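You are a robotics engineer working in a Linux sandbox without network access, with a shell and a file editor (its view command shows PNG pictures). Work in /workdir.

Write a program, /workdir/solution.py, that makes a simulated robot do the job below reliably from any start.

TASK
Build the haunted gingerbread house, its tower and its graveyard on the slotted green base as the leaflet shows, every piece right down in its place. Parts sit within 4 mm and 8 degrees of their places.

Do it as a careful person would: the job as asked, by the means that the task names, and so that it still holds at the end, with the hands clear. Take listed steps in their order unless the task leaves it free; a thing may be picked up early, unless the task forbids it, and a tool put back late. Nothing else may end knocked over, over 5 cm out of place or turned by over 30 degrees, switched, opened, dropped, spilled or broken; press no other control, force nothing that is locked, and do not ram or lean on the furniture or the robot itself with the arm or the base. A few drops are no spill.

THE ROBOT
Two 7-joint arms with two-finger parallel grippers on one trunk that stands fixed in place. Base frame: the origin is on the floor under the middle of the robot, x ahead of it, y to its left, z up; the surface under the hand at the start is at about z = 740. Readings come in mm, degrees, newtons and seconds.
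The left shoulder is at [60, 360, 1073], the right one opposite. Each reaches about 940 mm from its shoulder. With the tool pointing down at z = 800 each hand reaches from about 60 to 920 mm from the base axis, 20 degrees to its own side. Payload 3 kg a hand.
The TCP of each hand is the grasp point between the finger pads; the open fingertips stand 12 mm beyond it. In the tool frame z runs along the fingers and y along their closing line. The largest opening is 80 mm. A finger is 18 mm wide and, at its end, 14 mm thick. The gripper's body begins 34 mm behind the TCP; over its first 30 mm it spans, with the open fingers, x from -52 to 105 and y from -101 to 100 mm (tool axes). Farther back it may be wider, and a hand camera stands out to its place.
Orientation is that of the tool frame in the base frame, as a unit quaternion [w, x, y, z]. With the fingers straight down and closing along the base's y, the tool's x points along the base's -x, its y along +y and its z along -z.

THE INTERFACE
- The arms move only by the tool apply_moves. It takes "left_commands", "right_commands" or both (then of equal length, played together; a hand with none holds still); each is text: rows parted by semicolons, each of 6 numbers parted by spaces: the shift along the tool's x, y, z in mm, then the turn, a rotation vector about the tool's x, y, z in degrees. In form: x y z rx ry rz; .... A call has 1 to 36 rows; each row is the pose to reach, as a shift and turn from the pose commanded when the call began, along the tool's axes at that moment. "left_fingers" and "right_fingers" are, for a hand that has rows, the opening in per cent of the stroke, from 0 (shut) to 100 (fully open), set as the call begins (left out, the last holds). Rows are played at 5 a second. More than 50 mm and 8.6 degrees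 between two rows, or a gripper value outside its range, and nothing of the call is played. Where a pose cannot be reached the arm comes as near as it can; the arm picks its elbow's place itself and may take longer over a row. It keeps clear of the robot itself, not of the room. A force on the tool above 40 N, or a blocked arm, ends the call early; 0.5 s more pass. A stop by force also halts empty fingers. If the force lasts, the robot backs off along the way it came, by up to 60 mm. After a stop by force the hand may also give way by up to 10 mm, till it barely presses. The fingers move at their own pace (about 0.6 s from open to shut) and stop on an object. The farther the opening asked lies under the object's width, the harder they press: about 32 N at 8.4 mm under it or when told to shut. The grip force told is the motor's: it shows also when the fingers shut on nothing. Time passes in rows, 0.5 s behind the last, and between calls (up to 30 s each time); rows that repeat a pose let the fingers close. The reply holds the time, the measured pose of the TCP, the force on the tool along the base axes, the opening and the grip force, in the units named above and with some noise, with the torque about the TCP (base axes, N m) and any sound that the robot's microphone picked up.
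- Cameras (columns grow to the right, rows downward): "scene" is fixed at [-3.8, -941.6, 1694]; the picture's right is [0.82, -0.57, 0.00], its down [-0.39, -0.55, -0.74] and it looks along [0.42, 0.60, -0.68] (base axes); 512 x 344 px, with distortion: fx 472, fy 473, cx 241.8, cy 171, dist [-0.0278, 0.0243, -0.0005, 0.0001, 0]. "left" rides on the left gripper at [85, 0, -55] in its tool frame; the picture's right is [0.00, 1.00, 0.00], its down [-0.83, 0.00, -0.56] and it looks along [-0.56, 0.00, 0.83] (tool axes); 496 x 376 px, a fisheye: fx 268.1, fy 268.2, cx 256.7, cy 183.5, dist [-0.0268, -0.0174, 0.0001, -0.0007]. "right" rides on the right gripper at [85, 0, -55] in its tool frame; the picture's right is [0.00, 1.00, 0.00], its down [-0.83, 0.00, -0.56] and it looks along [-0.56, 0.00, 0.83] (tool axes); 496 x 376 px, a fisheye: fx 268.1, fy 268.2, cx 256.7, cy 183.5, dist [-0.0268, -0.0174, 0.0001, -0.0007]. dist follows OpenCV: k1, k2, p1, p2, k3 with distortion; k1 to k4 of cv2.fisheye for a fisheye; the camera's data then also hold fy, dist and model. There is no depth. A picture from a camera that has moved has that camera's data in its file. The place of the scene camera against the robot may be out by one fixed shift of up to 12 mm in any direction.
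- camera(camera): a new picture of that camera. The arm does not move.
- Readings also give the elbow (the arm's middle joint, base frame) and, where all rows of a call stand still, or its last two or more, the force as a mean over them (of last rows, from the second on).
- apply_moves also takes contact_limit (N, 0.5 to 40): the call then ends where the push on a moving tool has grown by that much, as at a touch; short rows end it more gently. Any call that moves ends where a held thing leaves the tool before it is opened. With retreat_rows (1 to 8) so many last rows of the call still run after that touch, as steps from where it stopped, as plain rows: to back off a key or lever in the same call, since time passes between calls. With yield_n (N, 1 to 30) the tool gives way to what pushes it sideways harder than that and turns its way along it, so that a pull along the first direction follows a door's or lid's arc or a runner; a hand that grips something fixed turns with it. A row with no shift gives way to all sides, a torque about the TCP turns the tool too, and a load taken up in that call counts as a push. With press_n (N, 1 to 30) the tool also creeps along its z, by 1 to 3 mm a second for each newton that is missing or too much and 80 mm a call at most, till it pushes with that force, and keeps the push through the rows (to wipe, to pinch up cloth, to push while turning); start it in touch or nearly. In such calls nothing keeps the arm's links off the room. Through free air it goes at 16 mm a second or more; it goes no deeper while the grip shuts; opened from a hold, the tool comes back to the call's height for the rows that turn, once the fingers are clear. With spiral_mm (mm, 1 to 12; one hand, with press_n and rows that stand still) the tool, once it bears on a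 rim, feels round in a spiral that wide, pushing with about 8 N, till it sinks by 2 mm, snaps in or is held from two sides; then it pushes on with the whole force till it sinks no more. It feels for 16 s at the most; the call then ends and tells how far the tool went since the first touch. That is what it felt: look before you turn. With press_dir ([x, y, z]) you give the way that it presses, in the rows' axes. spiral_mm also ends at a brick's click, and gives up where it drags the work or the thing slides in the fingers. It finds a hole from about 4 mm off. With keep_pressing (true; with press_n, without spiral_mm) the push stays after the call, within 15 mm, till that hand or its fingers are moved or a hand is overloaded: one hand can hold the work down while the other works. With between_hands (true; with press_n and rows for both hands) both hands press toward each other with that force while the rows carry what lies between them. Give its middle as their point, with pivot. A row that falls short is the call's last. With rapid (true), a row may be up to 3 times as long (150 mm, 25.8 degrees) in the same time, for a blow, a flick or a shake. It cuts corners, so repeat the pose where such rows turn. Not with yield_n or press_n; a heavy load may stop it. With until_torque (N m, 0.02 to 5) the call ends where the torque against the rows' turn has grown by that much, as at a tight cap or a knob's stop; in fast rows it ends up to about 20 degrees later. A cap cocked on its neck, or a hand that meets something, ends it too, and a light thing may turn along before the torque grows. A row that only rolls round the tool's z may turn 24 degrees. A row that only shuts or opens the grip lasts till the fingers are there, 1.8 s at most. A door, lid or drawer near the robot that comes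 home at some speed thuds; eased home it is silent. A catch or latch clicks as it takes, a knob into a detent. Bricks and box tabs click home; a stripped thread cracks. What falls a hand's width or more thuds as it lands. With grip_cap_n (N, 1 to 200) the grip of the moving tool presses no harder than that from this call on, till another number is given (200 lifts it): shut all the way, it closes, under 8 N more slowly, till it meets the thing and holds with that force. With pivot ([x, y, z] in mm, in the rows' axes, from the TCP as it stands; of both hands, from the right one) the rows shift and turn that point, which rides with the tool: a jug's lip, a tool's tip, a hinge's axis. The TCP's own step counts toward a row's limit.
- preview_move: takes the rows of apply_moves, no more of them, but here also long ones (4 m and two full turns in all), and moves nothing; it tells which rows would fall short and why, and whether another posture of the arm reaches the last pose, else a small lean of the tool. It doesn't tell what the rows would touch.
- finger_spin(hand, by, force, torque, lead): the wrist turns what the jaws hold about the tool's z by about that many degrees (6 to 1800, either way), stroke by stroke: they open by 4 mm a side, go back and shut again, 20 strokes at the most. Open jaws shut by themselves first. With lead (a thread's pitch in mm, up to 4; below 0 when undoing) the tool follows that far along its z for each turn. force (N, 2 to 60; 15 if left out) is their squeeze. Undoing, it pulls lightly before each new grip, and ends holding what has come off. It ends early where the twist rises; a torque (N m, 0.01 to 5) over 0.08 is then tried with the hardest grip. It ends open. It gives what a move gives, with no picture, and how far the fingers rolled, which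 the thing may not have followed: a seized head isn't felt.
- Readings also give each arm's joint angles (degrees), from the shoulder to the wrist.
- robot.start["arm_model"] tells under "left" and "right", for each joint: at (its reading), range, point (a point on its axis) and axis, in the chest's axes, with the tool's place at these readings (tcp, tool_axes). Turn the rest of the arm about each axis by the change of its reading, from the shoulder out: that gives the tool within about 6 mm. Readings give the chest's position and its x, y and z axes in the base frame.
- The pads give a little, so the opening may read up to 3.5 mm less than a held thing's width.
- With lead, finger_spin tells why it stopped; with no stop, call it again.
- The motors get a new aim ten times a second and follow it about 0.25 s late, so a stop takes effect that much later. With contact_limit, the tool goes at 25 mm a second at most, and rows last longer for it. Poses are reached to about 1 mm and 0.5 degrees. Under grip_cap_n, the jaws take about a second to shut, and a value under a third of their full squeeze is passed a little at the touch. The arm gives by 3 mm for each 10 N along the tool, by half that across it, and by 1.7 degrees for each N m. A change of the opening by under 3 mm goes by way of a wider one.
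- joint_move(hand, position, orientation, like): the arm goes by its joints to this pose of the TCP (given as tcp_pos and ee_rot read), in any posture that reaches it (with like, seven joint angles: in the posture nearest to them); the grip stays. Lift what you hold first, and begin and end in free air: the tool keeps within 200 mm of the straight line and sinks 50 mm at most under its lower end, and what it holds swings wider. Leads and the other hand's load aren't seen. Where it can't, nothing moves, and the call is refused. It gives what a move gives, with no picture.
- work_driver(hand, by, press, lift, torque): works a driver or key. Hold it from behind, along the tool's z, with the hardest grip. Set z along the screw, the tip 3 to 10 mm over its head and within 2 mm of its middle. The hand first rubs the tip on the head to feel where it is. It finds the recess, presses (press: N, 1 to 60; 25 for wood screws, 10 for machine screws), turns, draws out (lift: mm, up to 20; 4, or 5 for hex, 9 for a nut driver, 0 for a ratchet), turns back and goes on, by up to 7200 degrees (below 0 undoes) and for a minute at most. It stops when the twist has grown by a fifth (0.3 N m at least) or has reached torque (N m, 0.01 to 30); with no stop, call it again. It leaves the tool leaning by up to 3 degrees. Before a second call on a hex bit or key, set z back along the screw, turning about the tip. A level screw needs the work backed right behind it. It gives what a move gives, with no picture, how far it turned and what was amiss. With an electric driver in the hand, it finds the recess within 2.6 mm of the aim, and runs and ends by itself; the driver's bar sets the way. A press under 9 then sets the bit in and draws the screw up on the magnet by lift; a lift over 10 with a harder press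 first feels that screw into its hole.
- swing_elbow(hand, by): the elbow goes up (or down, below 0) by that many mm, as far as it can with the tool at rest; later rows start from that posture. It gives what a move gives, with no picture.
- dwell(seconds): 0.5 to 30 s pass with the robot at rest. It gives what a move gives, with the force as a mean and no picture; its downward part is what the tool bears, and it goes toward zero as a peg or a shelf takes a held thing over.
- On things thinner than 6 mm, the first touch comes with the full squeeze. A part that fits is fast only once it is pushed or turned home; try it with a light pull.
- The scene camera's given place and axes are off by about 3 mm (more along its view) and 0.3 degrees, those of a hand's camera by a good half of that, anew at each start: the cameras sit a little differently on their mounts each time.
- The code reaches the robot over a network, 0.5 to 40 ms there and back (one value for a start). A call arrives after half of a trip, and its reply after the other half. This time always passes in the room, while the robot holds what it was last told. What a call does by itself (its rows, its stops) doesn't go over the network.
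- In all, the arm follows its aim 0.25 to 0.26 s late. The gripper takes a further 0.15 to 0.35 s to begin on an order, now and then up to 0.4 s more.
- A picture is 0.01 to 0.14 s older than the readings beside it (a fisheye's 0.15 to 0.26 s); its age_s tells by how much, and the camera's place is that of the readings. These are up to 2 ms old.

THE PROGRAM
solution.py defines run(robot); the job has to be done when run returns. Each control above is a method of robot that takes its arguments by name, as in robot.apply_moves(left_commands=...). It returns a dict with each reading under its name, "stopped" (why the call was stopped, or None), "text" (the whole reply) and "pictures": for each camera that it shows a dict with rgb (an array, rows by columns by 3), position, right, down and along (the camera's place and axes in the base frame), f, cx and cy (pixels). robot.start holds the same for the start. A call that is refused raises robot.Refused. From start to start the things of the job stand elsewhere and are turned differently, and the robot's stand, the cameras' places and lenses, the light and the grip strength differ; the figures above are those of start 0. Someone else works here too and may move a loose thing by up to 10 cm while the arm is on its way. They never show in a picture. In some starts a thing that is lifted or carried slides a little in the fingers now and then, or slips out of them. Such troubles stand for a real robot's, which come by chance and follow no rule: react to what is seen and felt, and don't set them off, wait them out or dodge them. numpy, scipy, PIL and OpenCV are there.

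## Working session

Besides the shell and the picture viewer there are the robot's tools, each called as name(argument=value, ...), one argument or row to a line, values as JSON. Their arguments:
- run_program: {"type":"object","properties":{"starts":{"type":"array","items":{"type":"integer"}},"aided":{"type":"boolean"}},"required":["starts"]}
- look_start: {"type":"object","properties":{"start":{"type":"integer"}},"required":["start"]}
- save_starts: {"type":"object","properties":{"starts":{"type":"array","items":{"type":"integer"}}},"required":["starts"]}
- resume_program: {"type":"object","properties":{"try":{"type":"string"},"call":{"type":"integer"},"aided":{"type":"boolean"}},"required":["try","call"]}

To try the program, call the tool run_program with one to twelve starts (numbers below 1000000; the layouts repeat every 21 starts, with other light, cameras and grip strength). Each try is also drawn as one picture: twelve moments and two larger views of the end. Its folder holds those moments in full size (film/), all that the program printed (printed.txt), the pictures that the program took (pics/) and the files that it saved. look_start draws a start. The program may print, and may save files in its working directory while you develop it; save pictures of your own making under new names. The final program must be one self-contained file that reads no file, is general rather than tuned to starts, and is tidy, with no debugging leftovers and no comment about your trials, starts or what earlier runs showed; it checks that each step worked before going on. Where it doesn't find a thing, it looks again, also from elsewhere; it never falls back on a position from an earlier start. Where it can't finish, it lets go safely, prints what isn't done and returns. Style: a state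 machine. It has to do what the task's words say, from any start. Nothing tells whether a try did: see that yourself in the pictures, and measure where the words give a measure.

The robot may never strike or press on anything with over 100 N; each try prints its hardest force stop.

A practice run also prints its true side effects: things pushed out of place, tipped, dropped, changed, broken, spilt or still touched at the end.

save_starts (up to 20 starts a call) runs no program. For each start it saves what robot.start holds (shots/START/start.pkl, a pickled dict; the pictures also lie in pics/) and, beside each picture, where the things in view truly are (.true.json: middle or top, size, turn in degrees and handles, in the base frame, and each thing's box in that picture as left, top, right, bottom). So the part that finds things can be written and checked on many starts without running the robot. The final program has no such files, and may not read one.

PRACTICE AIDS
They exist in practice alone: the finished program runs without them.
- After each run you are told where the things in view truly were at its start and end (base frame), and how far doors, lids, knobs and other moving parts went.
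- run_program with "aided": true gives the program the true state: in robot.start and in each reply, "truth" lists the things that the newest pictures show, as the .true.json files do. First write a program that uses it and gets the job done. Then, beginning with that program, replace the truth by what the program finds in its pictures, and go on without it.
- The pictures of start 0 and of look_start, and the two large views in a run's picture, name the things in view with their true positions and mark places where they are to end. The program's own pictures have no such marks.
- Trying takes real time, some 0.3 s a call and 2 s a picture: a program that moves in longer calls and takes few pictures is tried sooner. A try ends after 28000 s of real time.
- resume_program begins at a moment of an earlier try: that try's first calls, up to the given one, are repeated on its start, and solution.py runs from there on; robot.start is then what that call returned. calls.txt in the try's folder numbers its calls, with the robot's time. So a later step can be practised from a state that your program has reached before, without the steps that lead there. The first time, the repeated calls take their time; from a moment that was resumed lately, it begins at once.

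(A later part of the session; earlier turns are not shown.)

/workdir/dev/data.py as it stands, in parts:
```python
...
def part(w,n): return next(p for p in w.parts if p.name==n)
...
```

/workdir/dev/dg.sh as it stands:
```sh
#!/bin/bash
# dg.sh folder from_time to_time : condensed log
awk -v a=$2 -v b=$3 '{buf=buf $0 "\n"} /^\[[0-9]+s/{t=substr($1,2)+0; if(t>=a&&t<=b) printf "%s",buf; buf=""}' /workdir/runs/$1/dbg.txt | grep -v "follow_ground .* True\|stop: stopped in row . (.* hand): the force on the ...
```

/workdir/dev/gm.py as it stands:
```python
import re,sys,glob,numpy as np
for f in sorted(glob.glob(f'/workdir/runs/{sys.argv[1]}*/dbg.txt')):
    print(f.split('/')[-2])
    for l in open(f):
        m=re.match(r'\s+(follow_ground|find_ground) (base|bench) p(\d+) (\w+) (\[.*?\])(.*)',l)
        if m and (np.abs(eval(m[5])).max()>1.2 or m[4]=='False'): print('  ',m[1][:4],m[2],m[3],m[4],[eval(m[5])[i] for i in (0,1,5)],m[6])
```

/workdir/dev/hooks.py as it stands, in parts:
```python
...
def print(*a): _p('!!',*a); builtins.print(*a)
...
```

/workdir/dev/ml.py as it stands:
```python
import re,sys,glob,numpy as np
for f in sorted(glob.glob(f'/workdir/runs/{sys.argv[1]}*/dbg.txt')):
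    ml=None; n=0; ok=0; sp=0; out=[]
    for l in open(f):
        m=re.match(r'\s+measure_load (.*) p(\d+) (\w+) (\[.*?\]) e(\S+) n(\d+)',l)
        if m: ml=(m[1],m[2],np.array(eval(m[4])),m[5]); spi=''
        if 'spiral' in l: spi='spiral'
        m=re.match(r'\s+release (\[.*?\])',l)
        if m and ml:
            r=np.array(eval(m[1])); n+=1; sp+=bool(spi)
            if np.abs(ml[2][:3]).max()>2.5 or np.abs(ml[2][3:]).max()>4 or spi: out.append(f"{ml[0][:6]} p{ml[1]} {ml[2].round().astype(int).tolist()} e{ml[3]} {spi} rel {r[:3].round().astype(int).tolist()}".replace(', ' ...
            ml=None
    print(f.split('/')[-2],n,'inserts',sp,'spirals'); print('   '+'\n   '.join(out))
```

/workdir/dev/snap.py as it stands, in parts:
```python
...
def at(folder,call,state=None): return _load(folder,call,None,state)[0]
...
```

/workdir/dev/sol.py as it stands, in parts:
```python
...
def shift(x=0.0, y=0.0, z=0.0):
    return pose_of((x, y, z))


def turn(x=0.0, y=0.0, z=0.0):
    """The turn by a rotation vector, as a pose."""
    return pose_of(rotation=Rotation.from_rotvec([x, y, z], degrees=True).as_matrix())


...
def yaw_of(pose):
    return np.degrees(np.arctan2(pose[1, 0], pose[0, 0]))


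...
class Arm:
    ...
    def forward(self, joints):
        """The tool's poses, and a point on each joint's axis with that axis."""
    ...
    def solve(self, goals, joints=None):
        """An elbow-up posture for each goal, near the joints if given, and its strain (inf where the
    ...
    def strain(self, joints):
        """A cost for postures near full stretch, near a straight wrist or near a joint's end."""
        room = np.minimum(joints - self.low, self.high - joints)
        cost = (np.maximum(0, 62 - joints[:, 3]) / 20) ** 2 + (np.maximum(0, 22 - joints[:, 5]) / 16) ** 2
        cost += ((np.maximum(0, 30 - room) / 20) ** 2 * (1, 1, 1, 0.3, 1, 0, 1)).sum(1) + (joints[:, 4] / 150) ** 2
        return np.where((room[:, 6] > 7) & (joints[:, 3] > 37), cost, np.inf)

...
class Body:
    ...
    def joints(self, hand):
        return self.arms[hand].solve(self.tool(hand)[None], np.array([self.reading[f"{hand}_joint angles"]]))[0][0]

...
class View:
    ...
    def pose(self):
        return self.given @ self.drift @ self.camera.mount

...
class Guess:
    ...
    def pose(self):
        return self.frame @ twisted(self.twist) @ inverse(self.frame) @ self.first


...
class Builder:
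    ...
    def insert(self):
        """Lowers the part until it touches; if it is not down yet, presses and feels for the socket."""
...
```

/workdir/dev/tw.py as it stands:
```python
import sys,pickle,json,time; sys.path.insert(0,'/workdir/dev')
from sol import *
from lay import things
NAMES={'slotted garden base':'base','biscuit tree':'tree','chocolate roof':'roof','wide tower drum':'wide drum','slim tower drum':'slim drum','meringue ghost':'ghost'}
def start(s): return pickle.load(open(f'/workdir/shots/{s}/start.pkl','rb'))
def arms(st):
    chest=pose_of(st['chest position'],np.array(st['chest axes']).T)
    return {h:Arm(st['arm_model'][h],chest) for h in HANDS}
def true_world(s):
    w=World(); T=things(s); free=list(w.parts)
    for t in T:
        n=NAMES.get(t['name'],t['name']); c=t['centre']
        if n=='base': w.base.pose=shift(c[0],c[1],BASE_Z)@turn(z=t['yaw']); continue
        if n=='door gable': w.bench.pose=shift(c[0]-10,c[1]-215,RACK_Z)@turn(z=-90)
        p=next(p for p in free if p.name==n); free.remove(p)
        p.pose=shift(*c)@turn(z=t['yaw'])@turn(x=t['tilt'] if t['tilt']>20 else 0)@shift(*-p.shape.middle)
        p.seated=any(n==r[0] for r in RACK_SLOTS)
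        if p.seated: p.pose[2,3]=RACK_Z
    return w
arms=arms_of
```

run_program(
  starts=[105,108],
)

```text
start 105: the program ran to its end; ended at 1026 s after 555 calls; force stops 0; side effects: none; picture: runs/022_start105/film.png
truly, at the start (base frame, mm): slotted garden base middle [630.0, -92.0, 760.0], turned -90.0 degrees; door gable middle [640.0, 123.0, 813.0], turned -90.0 degrees; window gable middle [730.0, 123.0, 813.0], turned -90.0 degrees; side wall middle [585.0, 123.0, 789.0], turned -90.0 degrees; side wall middle [640.0, 228.0, 789.0], turned -90.0 degrees; biscuit tree middle [730.0, 228.0, 805.0], turned -90.0 degrees; fence middle [530.0, 123.0, 775.0], turned -90.0 degrees; fence middle [585.0, 228.0, 775.0], turned -90.0 degrees; gravestone middle [518.0, -287.0, 778.0], turned -90.0 degrees; gravestone middle [518.0, -345.0, 778.0], turned -90.0 degrees; gravestone middle [518.0, -403.0, 778.0], turned -90.0 degrees; chocolate roof middle [752.0, -343.0, 788.0], turned -58.0 degrees; chimney middle [602.0, -516.0, 757.0], turned -123.0 degrees; wide tower drum middle [474.0, -88.0, 783.0], turned -145.0 degrees; slim tower drum middle [526.0, -528.0, 756.0], turned -1.0 degrees; spire middle [499.0, -231.0, 781.0], turned 82.0 degrees
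truly, at the end (base frame, mm): slotted garden base middle [630.0, -92.0, 760.0], turned -90.0 degrees; door gable middle [625.0, -67.0, 817.0], turned -89.0 degrees; window gable middle [695.0, -67.0, 817.0], turned -89.0 degrees; side wall middle [661.0, -108.0, 793.0], turned 0.0 degrees; biscuit tree middle [670.0, 18.0, 809.0], turned -90.0 degrees; fence middle [554.0, -162.0, 779.0], turned -90.0 degrees; fence middle [554.0, -2.0, 779.0], turned 90.0 degrees; gravestone middle [594.0, -124.0, 782.0], turned -90.0 degrees; gravestone middle [594.0, -200.0, 782.0], turned 90.0 degrees; gravestone middle [595.0, -162.0, 782.0], turned -90.0 degrees; chocolate roof middle [661.0, -67.0, 859.0], turned 90.0 degrees; chimney middle [661.0, -68.0, 903.0], turned -90.0 degrees; wide tower drum middle [672.0, -163.0, 790.0], turned 0.0 degrees; slim tower drum middle [673.0, -163.0, 836.0], turned 89.0 degrees; spire middle [673.0, -164.0, 880.0], turned 70.0 degrees; meringue ghost middle [595.0, 16.0, 784.0], turned -93.0 degrees
sim 1026 s, real 1102 s, cpu 155 s, mem 372 MB

start 108: the program ran to its end; ended at 1755 s after 948 calls; force stops 0; side effects: none; picture: runs/022_start108/film.png
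truly, at the start (base frame, mm): slotted garden base middle [800.0, -47.0, 760.0], turned 3.0 degrees; door gable middle [790.0, 123.0, 813.0], turned -90.0 degrees; window gable middle [880.0, 123.0, 813.0], turned -90.0 degrees; side wall middle [735.0, 123.0, 789.0], turned -90.0 degrees; side wall middle [790.0, 228.0, 789.0], turned -90.0 degrees; biscuit tree middle [880.0, 228.0, 805.0], turned -90.0 degrees; fence middle [680.0, 123.0, 775.0], turned -90.0 degrees; fence middle [735.0, 228.0, 775.0], turned -90.0 degrees; gravestone middle [668.0, -287.0, 778.0], turned -90.0 degrees; gravestone middle [668.0, -345.0, 778.0], turned -90.0 degrees; gravestone middle [668.0, -403.0, 778.0], turned -90.0 degrees; chocolate roof middle [816.0, -518.0, 783.0], turned 97.0 degrees; chimney middle [769.0, -210.0, 769.0], turned -126.0 degrees; wide tower drum middle [940.0, -236.0, 783.0], turned 133.0 degrees; slim tower drum middle [715.0, -522.0, 756.0], turned -180.0 degrees; spire middle [854.0, -247.0, 781.0], turned 153.0 degrees
truly, at the end (base frame, mm): slotted garden base middle [698.0, -91.0, 760.0], turned -89.0 degrees; door gable middle [693.0, -67.0, 817.0], turned -88.0 degrees; window gable middle [765.0, -65.0, 817.0], turned -88.0 degrees; side wall middle [729.0, -107.0, 793.0], turned 1.0 degrees; side wall middle [727.0, -24.0, 793.0], turned 1.0 degrees; biscuit tree middle [736.0, 20.0, 809.0], turned -89.0 degrees; fence middle [624.0, -164.0, 779.0], turned -89.0 degrees; fence middle [620.0, -4.0, 779.0], turned -89.0 degrees; gravestone middle [664.0, -162.0, 782.0], turned 92.0 degrees; gravestone middle [663.0, -125.0, 782.0], turned 91.0 degrees; gravestone middle [665.0, -200.0, 782.0], turned -88.0 degrees; chocolate roof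 middle [734.0, -65.0, 859.0], turned 92.0 degrees; chimney middle [734.0, -66.0, 903.0], turned -88.0 degrees; wide tower drum middle [743.0, -162.0, 790.0], turned -90.0 degrees; slim tower drum middle [743.0, -162.0, 836.0], turned -88.0 degrees; spire middle [743.0, -162.0, 880.0], turned 166.0 degrees
pick: the fingers did not close on the window gable
pick: the left arm was stopped on its way: stopped in row 5 (left hand): the held thing left the tool; the commanded pose is now the measured one
check: the tree does not sit right
sim 1755 s, real 1882 s, cpu 272 s, mem 411 MB
```

```bash
cd /workdir/dev; python ml.py 022; python gm.py 022; grep -n "hand_over" /workdir/runs/022*/dbg.txt; grep "\] plan" /workdir/runs/022_start108/dbg.txt | cut -c1-120; tail -2 /workdir/runs/022_start108/dbg.txt
```

```text
022_start105 18 inserts 2 spirals
   wide d p49 [0,0,-1,0,0,-2] e0.64 spiral rel [0,2,0]
   chimne p64 [-1,1,2,6,1,1] e0.76 spiral rel [-2,2,4]
022_start108 26 inserts 2 spirals
   chimne p24 [1,0,1,0,-10,0] e0.77 spiral rel [3,0,3]
   side w p54 [-4,0,0,0,0,0] e0.51  rel [0,0,0]
   chimne p93 [1,0,1,-1,0,0] e0.93 spiral rel [2,0,2]
   ghost p105 [3,-2,2,1,-1,0] e0.80  rel [0,0,1]
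   tree p161 [-8,-1,3,0,-2,0] e0.78  rel [1,0,1]
022_start105
   find base 12 True [0.3, 1.9, -0.0]  e0.54 n11851 w0.76 
022_start108
   find base 11 True [-0.9, -1.3, 0.0]  e0.62 n10721 w0.84 
   find bench 11 True [-0.4, -2.7, 0.1]  e0.66 n7555 w0.91 
/workdir/runs/022_start105/dbg.txt:177:[674s c349 p74 cpu0.2] hand_over
/workdir/runs/022_start108/dbg.txt:250:[937s c500 p103 cpu0.2] hand_over
/workdir/runs/022_start108/dbg.txt:348:[1385s c727 p161 cpu0.2] hand_over
[131s c65 p21 cpu0.3] plan chimney right cost 0.0 w22 lean 0 -> bench chimney step 0
[188s c92 p26 cpu3.5] plan pumpkin right cost 0.3 w29 lean 0 -> bench wide drum step 0
[228s c117 p31 cpu1.2] plan side wall right cost 0.6 w61 lean 20 -> base side wall step 2
[274s c144 p36 cpu0.9] plan side wall right cost 5.6 w61 lean 20 -> base side wall step 2
[370s c190 p46 cpu2.1] plan side wall right cost 0.0 w7 lean 0 -> base side wall step 2
[427s c216 p51 cpu0.8] plan side wall left cost 1.8 w7 lean 30 -> base side wall step 2
[465s c240 p56 cpu1.6] plan window gable left cost 23.6 w74 lean 37 -> air window gable step 0
[510s c263 p60 cpu2.1] plan window gable left cost 1.5 w7 lean 22 -> base window gable step 2
[546s c288 p65 cpu0.8] plan door gable left cost 0.0 w7 lean 0 -> base door gable step 3
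[580s c313 p70 cpu0.6] plan roof right cost 0.1 w22 lean 3 -> base roof step 4
[619s c338 p75 cpu1.3] plan wide drum right cost 2.4 w40 lean 45 -> base wide drum step 5
[671s c366 p80 cpu1.5] plan slim drum right cost 4.3 w32 lean 49 -> wide drum slim drum step 5
[719s c396 p85 cpu1.1] plan spire right cost 0.3 w42 lean 15 -> slim drum spire step 6
[757s c419 p90 cpu0.7] plan chimney right cost 0.0 w22 lean 0 -> roof chimney step 6
[802s c445 p95 cpu1.4] plan pumpkin right cost 3.0 w29 lean 45 -> base pumpkin step 7
[859s c475 p100 cpu8.4] plan ghost right cost 9.2 w29 lean 8 -> air ghost step 0
[971s c520 p108 cpu2.1] plan ghost left cost 0.8 w25 lean 15 -> base ghost step 7
[1015s c549 p114 cpu2.3] plan tree left cost 3.8 w46 lean 20 -> bench door gable step 0
[1049s c573 p119 cpu0.6] plan tree left cost 0.0 w7 lean 1 -> base tree step 7
[1207s c643 p140 cpu0.4] plan
[1269s c673 p149 cpu0.7] plan
[1329s c702 p158 cpu3.2] plan tree left cost 13.8 w7 lean 15 -> air tree step 0
[1430s c752 p167 cpu0.7] plan tree left cost 0.0 w7 lean 7 -> base tree step 7
[1464s c777 p172 cpu1.9] plan gravestone right cost 2.4 w26 lean 20 -> base gravestone step 8
[1512s c805 p177 cpu5.1] plan gravestone right cost 9.8 w7 lean 20 -> base gravestone step 8
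[1565s c832 p182 cpu1.3] plan gravestone right cost 5.2 w7 lean 60 -> base gravestone step 8
[1604s c857 p187 cpu0.8] plan gravestone right cost 0.5 w7 lean 20 -> base gravestone step 8
[1644s c884 p192 cpu1.6] plan fence left cost 0.8 w73 lean 0 -> base fence step 9
[1686s c909 p197 cpu1.0] plan fence left cost 0.8 w73 lean 1 -> base fence step 9
[1724s c936 p202 cpu0.0] plan fence left cost 0.1 w73 lean 0 -> base fence step 9
final [('side wall', [727.0, -25.0, 792.0]), ('side wall', [730.0, -107.0, 792.0]), ('window gable', [763.0, -65.0, 816.0]), ('door gable', [692.0, -67.0, 816.0]), ('roof', [732.0, -65.0, 858.0]), ('wide drum', [744.0, -163.0, 789.0]), ('slim drum', [743.0, -162.0, 835.0]), ('spire', [743.0, -162.0, 879.0]), ('chimney', [734.0, -66.0, 902.0]), ('pumpkin', [657.0, -26.0, 777.0]), ('ghost', [663.0, 16.0, 783.0]), ('tree', [737.0, 19.0, 808.0]), ('gravestone', [665.0, -163.0, 781.0]), ('gravestone', [664.0, -125.0, 781.0]), ('gravestone', [665.0, -200.0, 781.0]), ('fence', [621.0, -4.0, 778.0]), ('fence', [625.0, -164.0, 778.0])]
!! sim 1755 s, real 1882 s, cpu 272 s, mem 411 MB
```

View /workdir/runs/022_start108/film.png

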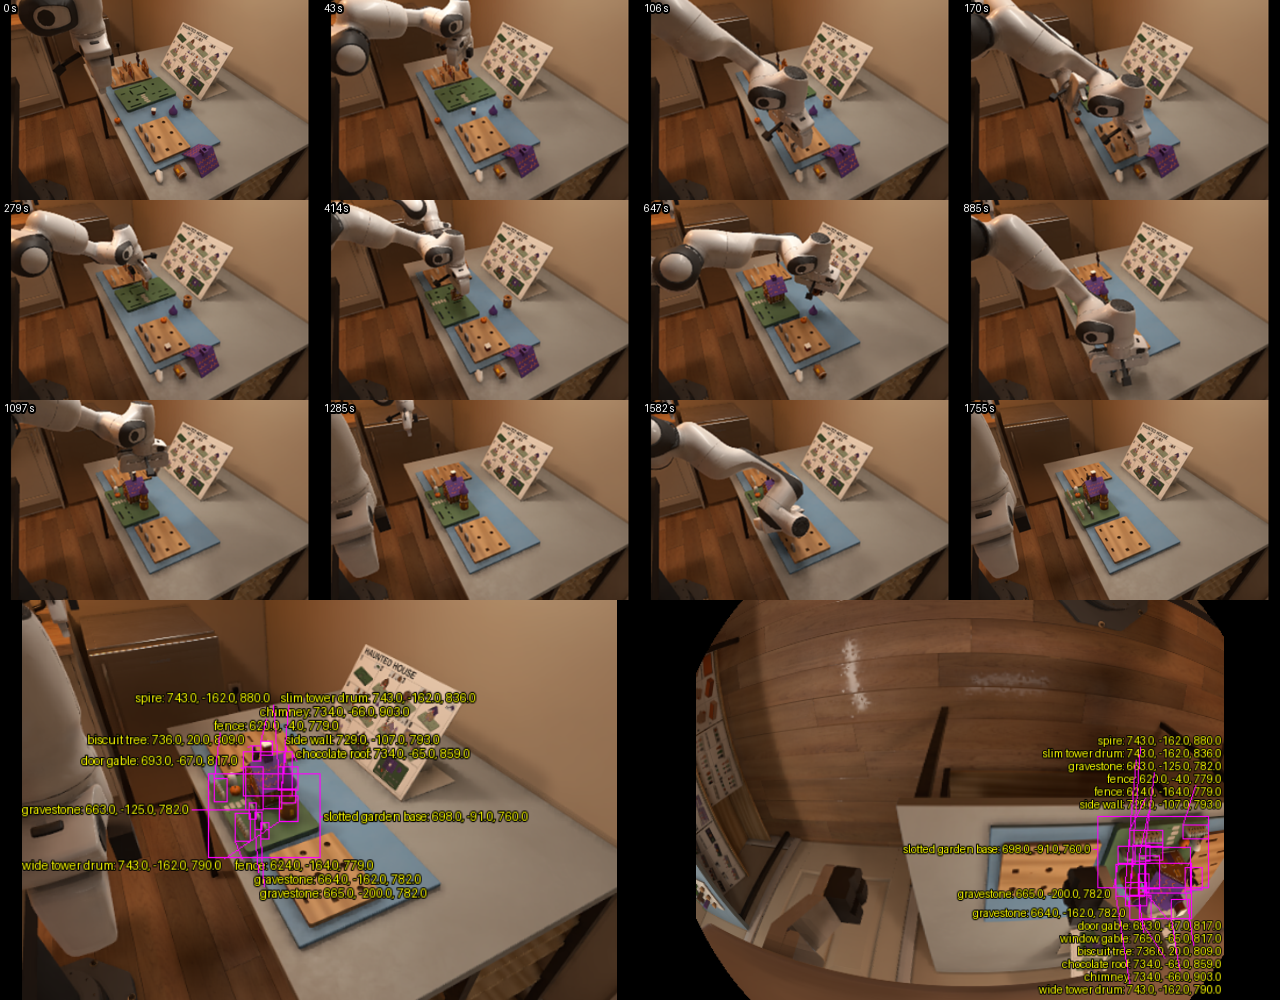

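```bash
cd /workdir/dev; grep -h "real" /workdir/runs/020*/dbg.txt; ./dg.sh 022_start108 465 546 150; echo; ./dg.sh 022_start108 1049 1430 150
```

```text
!! sim 2004 s, real 2776 s, cpu 412 s, mem 358 MB
!! sim 1236 s, real 1669 s, cpu 151 s, mem 348 MB
!! sim 1576 s, real 1968 s, cpu 309 s, mem 371 MB
!! sim 1333 s, real 1764 s, cpu 211 s, mem 356 MB
!! sim 1231 s, real 1656 s, cpu 185 s, mem 395 MB
!! sim 1891 s, real 2509 s, cpu 346 s, mem 402 MB
measure_seat side wall p56 True [-0.3,-0.1,0,-0.2,0,0.3] e0.58 n878 w0.90 
[465s c240 p56] check
[465s c240 p56] plan window gable left cost 23.6 w74 lean 37 -> air window gable step 0
confirm window gable p57 True [0.2,-1.2,-0.2,0.6,0.2,-0.0] e0.57 n690 w0.79 
!! pick: the fingers did not close on the window gable
[492s c253 p57] pick
search window gable p59 True ([880.1,121.3,764.6],8,True) e0.56 n1000 w0.79 
search window gable p60 True ([880.0,122.3,765.0],8,True) e0.56 n1602 w0.79 
[510s c263 p60] find
[510s c263 p60] plan window gable left cost 1.5 w7 lean 22 -> base window gable step 2
confirm window gable p61 True [0.0,-0.6,0,-0.2,0.1,-0.9] e0.53 n978 w0.78 
[526s c271 p61] pick
measure_load window gable p63 True [-0.3,0.6,0.5,-0.2,0.6,0.0] e0.62 n1418  
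[534s c277 p63] carry
release [-0.1,-0.4,1.1,0,0.2,0.2] F [0.9,0,-0.5] gap 6.7 lean 21
[544s c285 p63] insert
measure_seat window gable p65 True [0.2,0.1,-0.9,0.1,-0.2,0.2] e0.57 n1075 w0.82 
[546s c288 p65] check
[546s c288 p65] plan door gable left cost 0.0 w7 lean 0 -> base door gable step 3

measure_seat tree p119 True [0.0,-0.4,1.3,0.4,0.2,0.0] e0.64 n987 w0.78 
[1049s c573 p119] check
[1049s c573 p119] plan tree left cost 0.0 w7 lean 1 -> base tree step 7
stop: row 5 (left hand): the held thing left the tool; the comman F [1.1,-0.5,0.2]  []
[1057s c575 p119] pick
!! pick: the left arm was stopped on its way: row 5 (left hand): the held thing left the tool; the commanded pose is now the measured one
[1058s c576 p119] recover
confirm tree p128 False [0.0,0,0,0,0,0.0] e0.08 n1466 w-0.04 
confirm tree p129 False [0.0,0,0,0,0,-0.0] e0.07 n577 w-0.07 
confirm fence p129 True [0,-0.1,0,-0.4,0.1,-0.3] e0.62 n454 w0.63 
confirm fence p129 True [-0.3,0.2,0.1,0.3,0,0.1] e0.75 n861 w0.92 
confirm gravestone p129 True [-0.3,-0.4,-0.1,0,-0.1,0.2] e0.87 n355 w1.01 
confirm gravestone p129 True [-0.3,-0.5,-0.1,-0.1,0,0.2] e0.85 n279 w0.98 
confirm gravestone p129 True [-0.4,-0.4,0,-0.2,0,0.0] e0.84 n260 w0.98 
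search tree p129 False None e0.23 n1815 w0.16 
[1119s c608 p129] survey
confirm tree p138 False [0,0,0,0,0,0.0] e0.07 n732 w-0.05 
confirm tree p139 False [0.0,0,0,0,0,0.0] e0.13 n520 w0.00 
confirm fence p139 True [-0.2,0.1,0,0.3,0,0.2] e0.67 n545 w0.76 
confirm fence p139 True [-0.2,-0.1,0,-0.1,0,-0.0] e0.72 n441 w0.90 
confirm gravestone p139 True [-0.1,0.4,0,-0.4,0.1,-0.2] e0.89 n270 w0.99 
confirm gravestone p139 True [0,0.6,0,-0.4,0,-0.3] e0.91 n188 w0.93 
confirm gravestone p139 True [-0.1,0.7,0,-0.5,0,-0.1] e0.86 n167 w0.91 
search tree p139 True ([788.3,102.9,777.4],89,False) e0.73 n1048 w0.71 
search tree p140 True ([788.3,102.9,777.4],89,False) e0.68 n1534 w0.73 
[1207s c643 p140] survey
[1207s c643 p140] plan
confirm tree p149 True [3.0,0.3,0.4,-0.1,0,0.0] e0.55 n1077 w0.56 
confirm fence p149 True [0.1,-0.2,0,-0.3,0.1,0.2] e0.49 n341 w0.49 
confirm fence p149 True [0.3,0.1,-0.1,-0.1,0,0.1] e0.72 n839 w0.88 
confirm gravestone p149 True [0.3,-0.1,0,0.5,0,0.4] e0.84 n377 w0.99 
confirm gravestone p149 True [0.2,-0.2,-0.1,0.4,0,0.6] e0.83 n336 w0.98 
confirm gravestone p149 True [0.1,-0.4,0,0.7,0,0.6] e0.69 n235 w0.84 
[1269s c673 p149] survey
[1269s c673 p149] plan
confirm tree p158 True [2.6,0.1,1.4,0.2,0,-0.0] e0.43 n1313 w0.46 
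confirm fence p158 True [0.1,-0.1,0,0,0,-0.2] e0.60 n467 w0.62 
confirm fence p158 True [0.0,0.1,0,0.6,0,-0.4] e0.74 n926 w0.94 
confirm gravestone p158 True [0.1,-0.2,0,-0.1,0,-0.2] e0.87 n356 w1.01 
confirm gravestone p158 True [-0.1,-0.2,-0.1,0,0,0.1] e0.86 n275 w0.97 
confirm gravestone p158 True [0,-0.1,-0.1,-0.3,0,0.0] e0.86 n252 w0.97 
[1329s c702 p158] survey
[1329s c702 p158] plan tree left cost 13.8 w7 lean 15 -> air tree step 0
confirm tree p159 True [-0.1,-0.9,-3.6,-0.4,0.1,0.5] e0.84 n808 w1.03 
[1352s c713 p159] pick
measure_load tree p161 True [-7.8,-1.0,2.7,0,-1.7,-0.1] e0.78 n1014  
[1367s c720 p161] carry
release [1.1,0,0.6,-0.2,0.1,0.0] F [1.7,2.9,2.6] gap 6.4 lean 52
[1385s c727 p161] hand_over
measure_load tree p163 True [-1.9,0.7,-1.5,-0.2,1.9,-0.4] e0.70 n782  
[1398s c733 p163] carry
release [-1.0,-0.6,-2.8,0.1,0.2,0.0] F [-0.3,-1.0,1.5] gap 31.0 lean 20
[1408s c741 p163] insert
measure_seat tree p167 False [0.6,1.4,0.7,-7.1,0,0.1] e0.77 n1619 w0.87 
!! check: the tree does not sit right
[1430s c752 p167] check
[1430s c752 p167] plan tree left cost 0.0 w7 lean 7 -> base tree step 7
```

```bash
cd /workdir/dev; export OMP_NUM_THREADS=1; cat snap.py rp.py; cat > /tmp/f.py <<'E'
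import sys; sys.path.insert(0,'/workdir/dev')
from data import *
import snap
b=snap.at('022_start108',263,'PICK'); l=b.leg; A=b.body.arms['left']
T=l.part.pose@l.grasp; print(T.round(2),l.joints.round(),A.strain(l.joints[None]), (A.forward(l.joints[None])[0][0]-T).round(2))
P=shift(*l.part.pose[:3,3])@turn(z=yaw_of(l.part.pose))
for lean in (-8,-4,0,4,8):
    U=P@turn(x=lean)@l.grasp
    for j0 in (None,l.joints[None]):
        j,st=A.solve(U[None],j0); print(lean,j.round(),st,np.linalg.norm(A.forward(j)[0][0,:3,3]-U[:3,3]).round(1))
E
python /tmp/f.py
```

```text
import sys,os; os.chdir('/tmp'); sys.path.insert(0,'/workdir/dev')
from data import *
import data
exec(open('/workdir/dev/hooks.py').read().split('import io, zlib')[1].join(['import io,zlib\n_Robot=type(None)\n','']))
def snaps(folder):
    g=open(f'/workdir/runs/{folder}/snaps.pkl','rb'); out=[]
    while True:
        try: c,s,z=pickle.load(g); out.append((c,s))
        except EOFError: return out
def at(folder,call,state=None): return _load(folder,call,None,state)[0]
class Aim: pass
from data import *
class Run:
    def __init__(s,n):
        s.d=sorted(glob.glob(f'/workdir/runs/*_start{n}' if isinstance(n,int) else f'/workdir/runs/{n}'))[-1]
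        s.L,s.V=pickle.load(open(s.d+'/log.pkl','rb'))
        s.files=[f for f in sorted(glob.glob(s.d+'/pics/*.png')) if '/000_' not in f]
        s.cams={h:Camera() for h in HANDS}
        for l in s.L:
            if l[5]:
                for h in HANDS: s.cams[h].mount,s.cams[h].tints=l[5][h][:2]
                break
    def view(s,p):
        "p counts from 1, as in the printed log"
        h,g,poses,mount,loads=s.V[p-1][:5]; t=s.cams[h].tints.copy()
        v=View(pic(s.files[p-1]),s.cams[h],[(gripper_shape(round(a)),T) for a,T in g]); v.hand=h; v.n=p; v.loads=loads; v.tools=dict(zip(HANDS,[T for a,T in g]))
        if len(s.V[p-1])>5: v.drift=s.V[p-1][5]
        if t.any(): s.cams[h].tints=t
        return v
    def world(s,p,after=True):
        "the world after the state that took picture p, or as it was when p was taken"
        w=World(); l=next(l for l in s.L if l[2]>=p) if after else [l for l in s.L if l[2]<p][-1]
        T=[w.base,w.bench,w.leaflet]+w.parts
        for t,x in zip(T,l[3]): t.pose,t.seated,t.faced,t.doubt=x
        if not after:
            for t,x in zip(T,s.V[p-1][2]): t.pose=x
            for h,(i,it) in s.V[p-1][4].items(): w.parts[i].pose=s.V[p-1][1][HANDS.index(h)][1]@it
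        for pl,i in zip(w.places,l[4]): pl.part=None if i is None else w.parts[i]
        return w
    def show(s,ps,name=None,k=1,cols=3,m=1.5,after=True,n=330):
        ims=[]
        for p in ps:
            v=s.view(p); w=s.world(p,after)
            if name:
                c=[q for q in w.seen() if q.name==name]; t=min(c,key=lambda q:min(np.linalg.norm(q.middle-T[:3,3]) for T in v.tools.values()))
                cc=v.pixels(t.middle); r=t.shape.radius*v.scale(t.middle)*m
                ims.append(text(cv2.resize(overlay(v,w.seen(),n/2/r,(cc[0]-r,cc[1]-r,cc[0]+r,cc[1]+r)),(n,n)),f'{p} {v.hand}'))
            else: ims.append(text(overlay(v,w.seen(),k),f'{p} {v.hand}'))
        grid(ims,cols)
if __name__=='__main__':
    a=sys.argv; R=Run(int(a[1]) if a[1].isdigit() else a[1]); ps=list(map(int,a[2].split(',')))
    R.show(ps,a[3].replace('_',' ') if len(a)>3 and a[3]!='-' else None,cols=min(len(ps),4 if len(a)>3 and a[3]!='-' else 3),after=len(a)<5)
[[ 5.0000e-02  9.9000e-01  1.3000e-01  8.6647e+02]
 [ 9.4000e-01  0.0000e+00 -3.5000e-01  1.2419e+02]
 [-3.4000e-01  1.4000e-01 -9.3000e-01  8.5882e+02]
 [ 0.0000e+00  0.0000e+00  0.0000e+00  1.0000e+00]] [ 11.  69.   6.  44.  16.  56. -87.] [0.7977682] [[ 0.  0.  0.  0.]
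 [ 0. -0. -0. -0.]
 [-0.  0. -0. -0.]
 [ 0.  0.  0.  0.]]
-8 [[  9.  83.  11.  30.  10.  81. -78.]] [inf] 160.2
-8 [[  9.  83.  10.  30.  11.  82. -78.]] [inf] 160.4
-4 [[ 10.  82.  11.  30.  10.  78. -80.]] [inf] 139.4
-4 [[ 10.  82.   9.  30.  11.  78. -80.]] [inf] 139.0
0 [[ 10.  81.  10.  30.  10.  74. -81.]] [inf] 101.3
0 [[ 10.  83.   9.  30.  11.  75. -81.]] [inf] 133.8
4 [[ 11.  83.   9.  30.  10.  72. -82.]] [inf] 127.2
4 [[ 11.  82.   8.  30.  11.  71. -82.]] [inf] 107.3
8 [[ 11.  69.   5.  43.  15.  57. -86.]] [0.90925817] 0.0
8 [[ 11.  69.   5.  43.  15.  57. -86.]] [0.90968616] 0.0
```

```bash
cd /workdir/dev; export OMP_NUM_THREADS=1; python rp.py 022_start108 140,159,160,161 tree
```

```text
(no output)
```

View /workdir/dev/a.png

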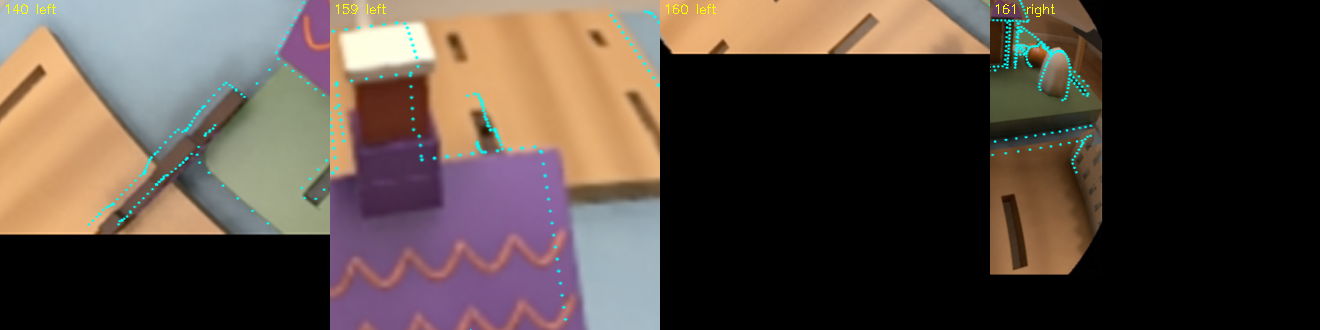

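```bash
cd /workdir/dev; ls /workdir/runs/022_start108/pics/*.png | wc -l; ls /workdir/runs/022_start108/pics/*.png | sed -n '130,175p' | xargs -n1 basename | tr '\n' ' '; grep -n "camera" /workdir/runs/022_start108/calls.txt | sed -n '135,162p' | cut -c1-80
```

```text
208
646_right.png 649_right.png 653_right.png 656_right.png 660_left.png 663_left.png 666_left.png 669_left.png 672_left.png 676_right.png 680_right.png 683_right.png 686_right.png 689_right.png 693_left.png 696_left.png 701_left.png 704_left.png 707_left.png 710_left.png 714_right.png 717_right.png 720_right.png 723_right.png 726_right.png 730_left.png 734_left.png 737_left.png 740_left.png 744_right.png 747_right.png 750_right.png 753_right.png 756_right.png 760_left.png 775_left.png 776_right.png 788_right.png 789_left.png 799_left.png 800_right.png 804_right.png 809_left.png 812_left.png 822_left.png 823_right.png 627:627 1154.8 s camera
630:630 1158.2 s camera
633:633 1164.4 s camera
636:636 1171.0 s camera
640:640 1185.0 s camera
643:643 1207.0 s camera
647:647 1222.4 s camera
650:650 1227.2 s camera
653:653 1230.2 s camera
656:656 1234.8 s camera
660:660 1243.6 s camera
663:663 1247.6 s camera
666:666 1251.5 s camera
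669:669 1258.2 s camera
672:672 1264.4 s camera
676:676 1281.0 s camera
679:679 1285.9 s camera
682:682 1289.2 s camera
685:685 1294.0 s camera
689:689 1303.9 s camera
692:692 1307.8 s camera
695:695 1311.1 s camera
698:698 1316.9 s camera
701:701 1323.4 s camera
705:705 1343.6 s camera
719:719 1367.3 s camera
720:720 1367.3 s camera
732:732 1398.4 s camera
```

```bash
cd /workdir/dev; export OMP_NUM_THREADS=1; sed -i "s|s.files=\[f for f in sorted(glob.glob(s.d+'/pics/\*.png')) if|s.files=[f for f in sorted(glob.glob(s.d+'/pics/*.png'),key=lambda f:int(f.split('/')[-1].split('_')[0])) if|" rp.py; python rp.py 022_start108 140,159,160,161 tree
```

```text
(no output)
```

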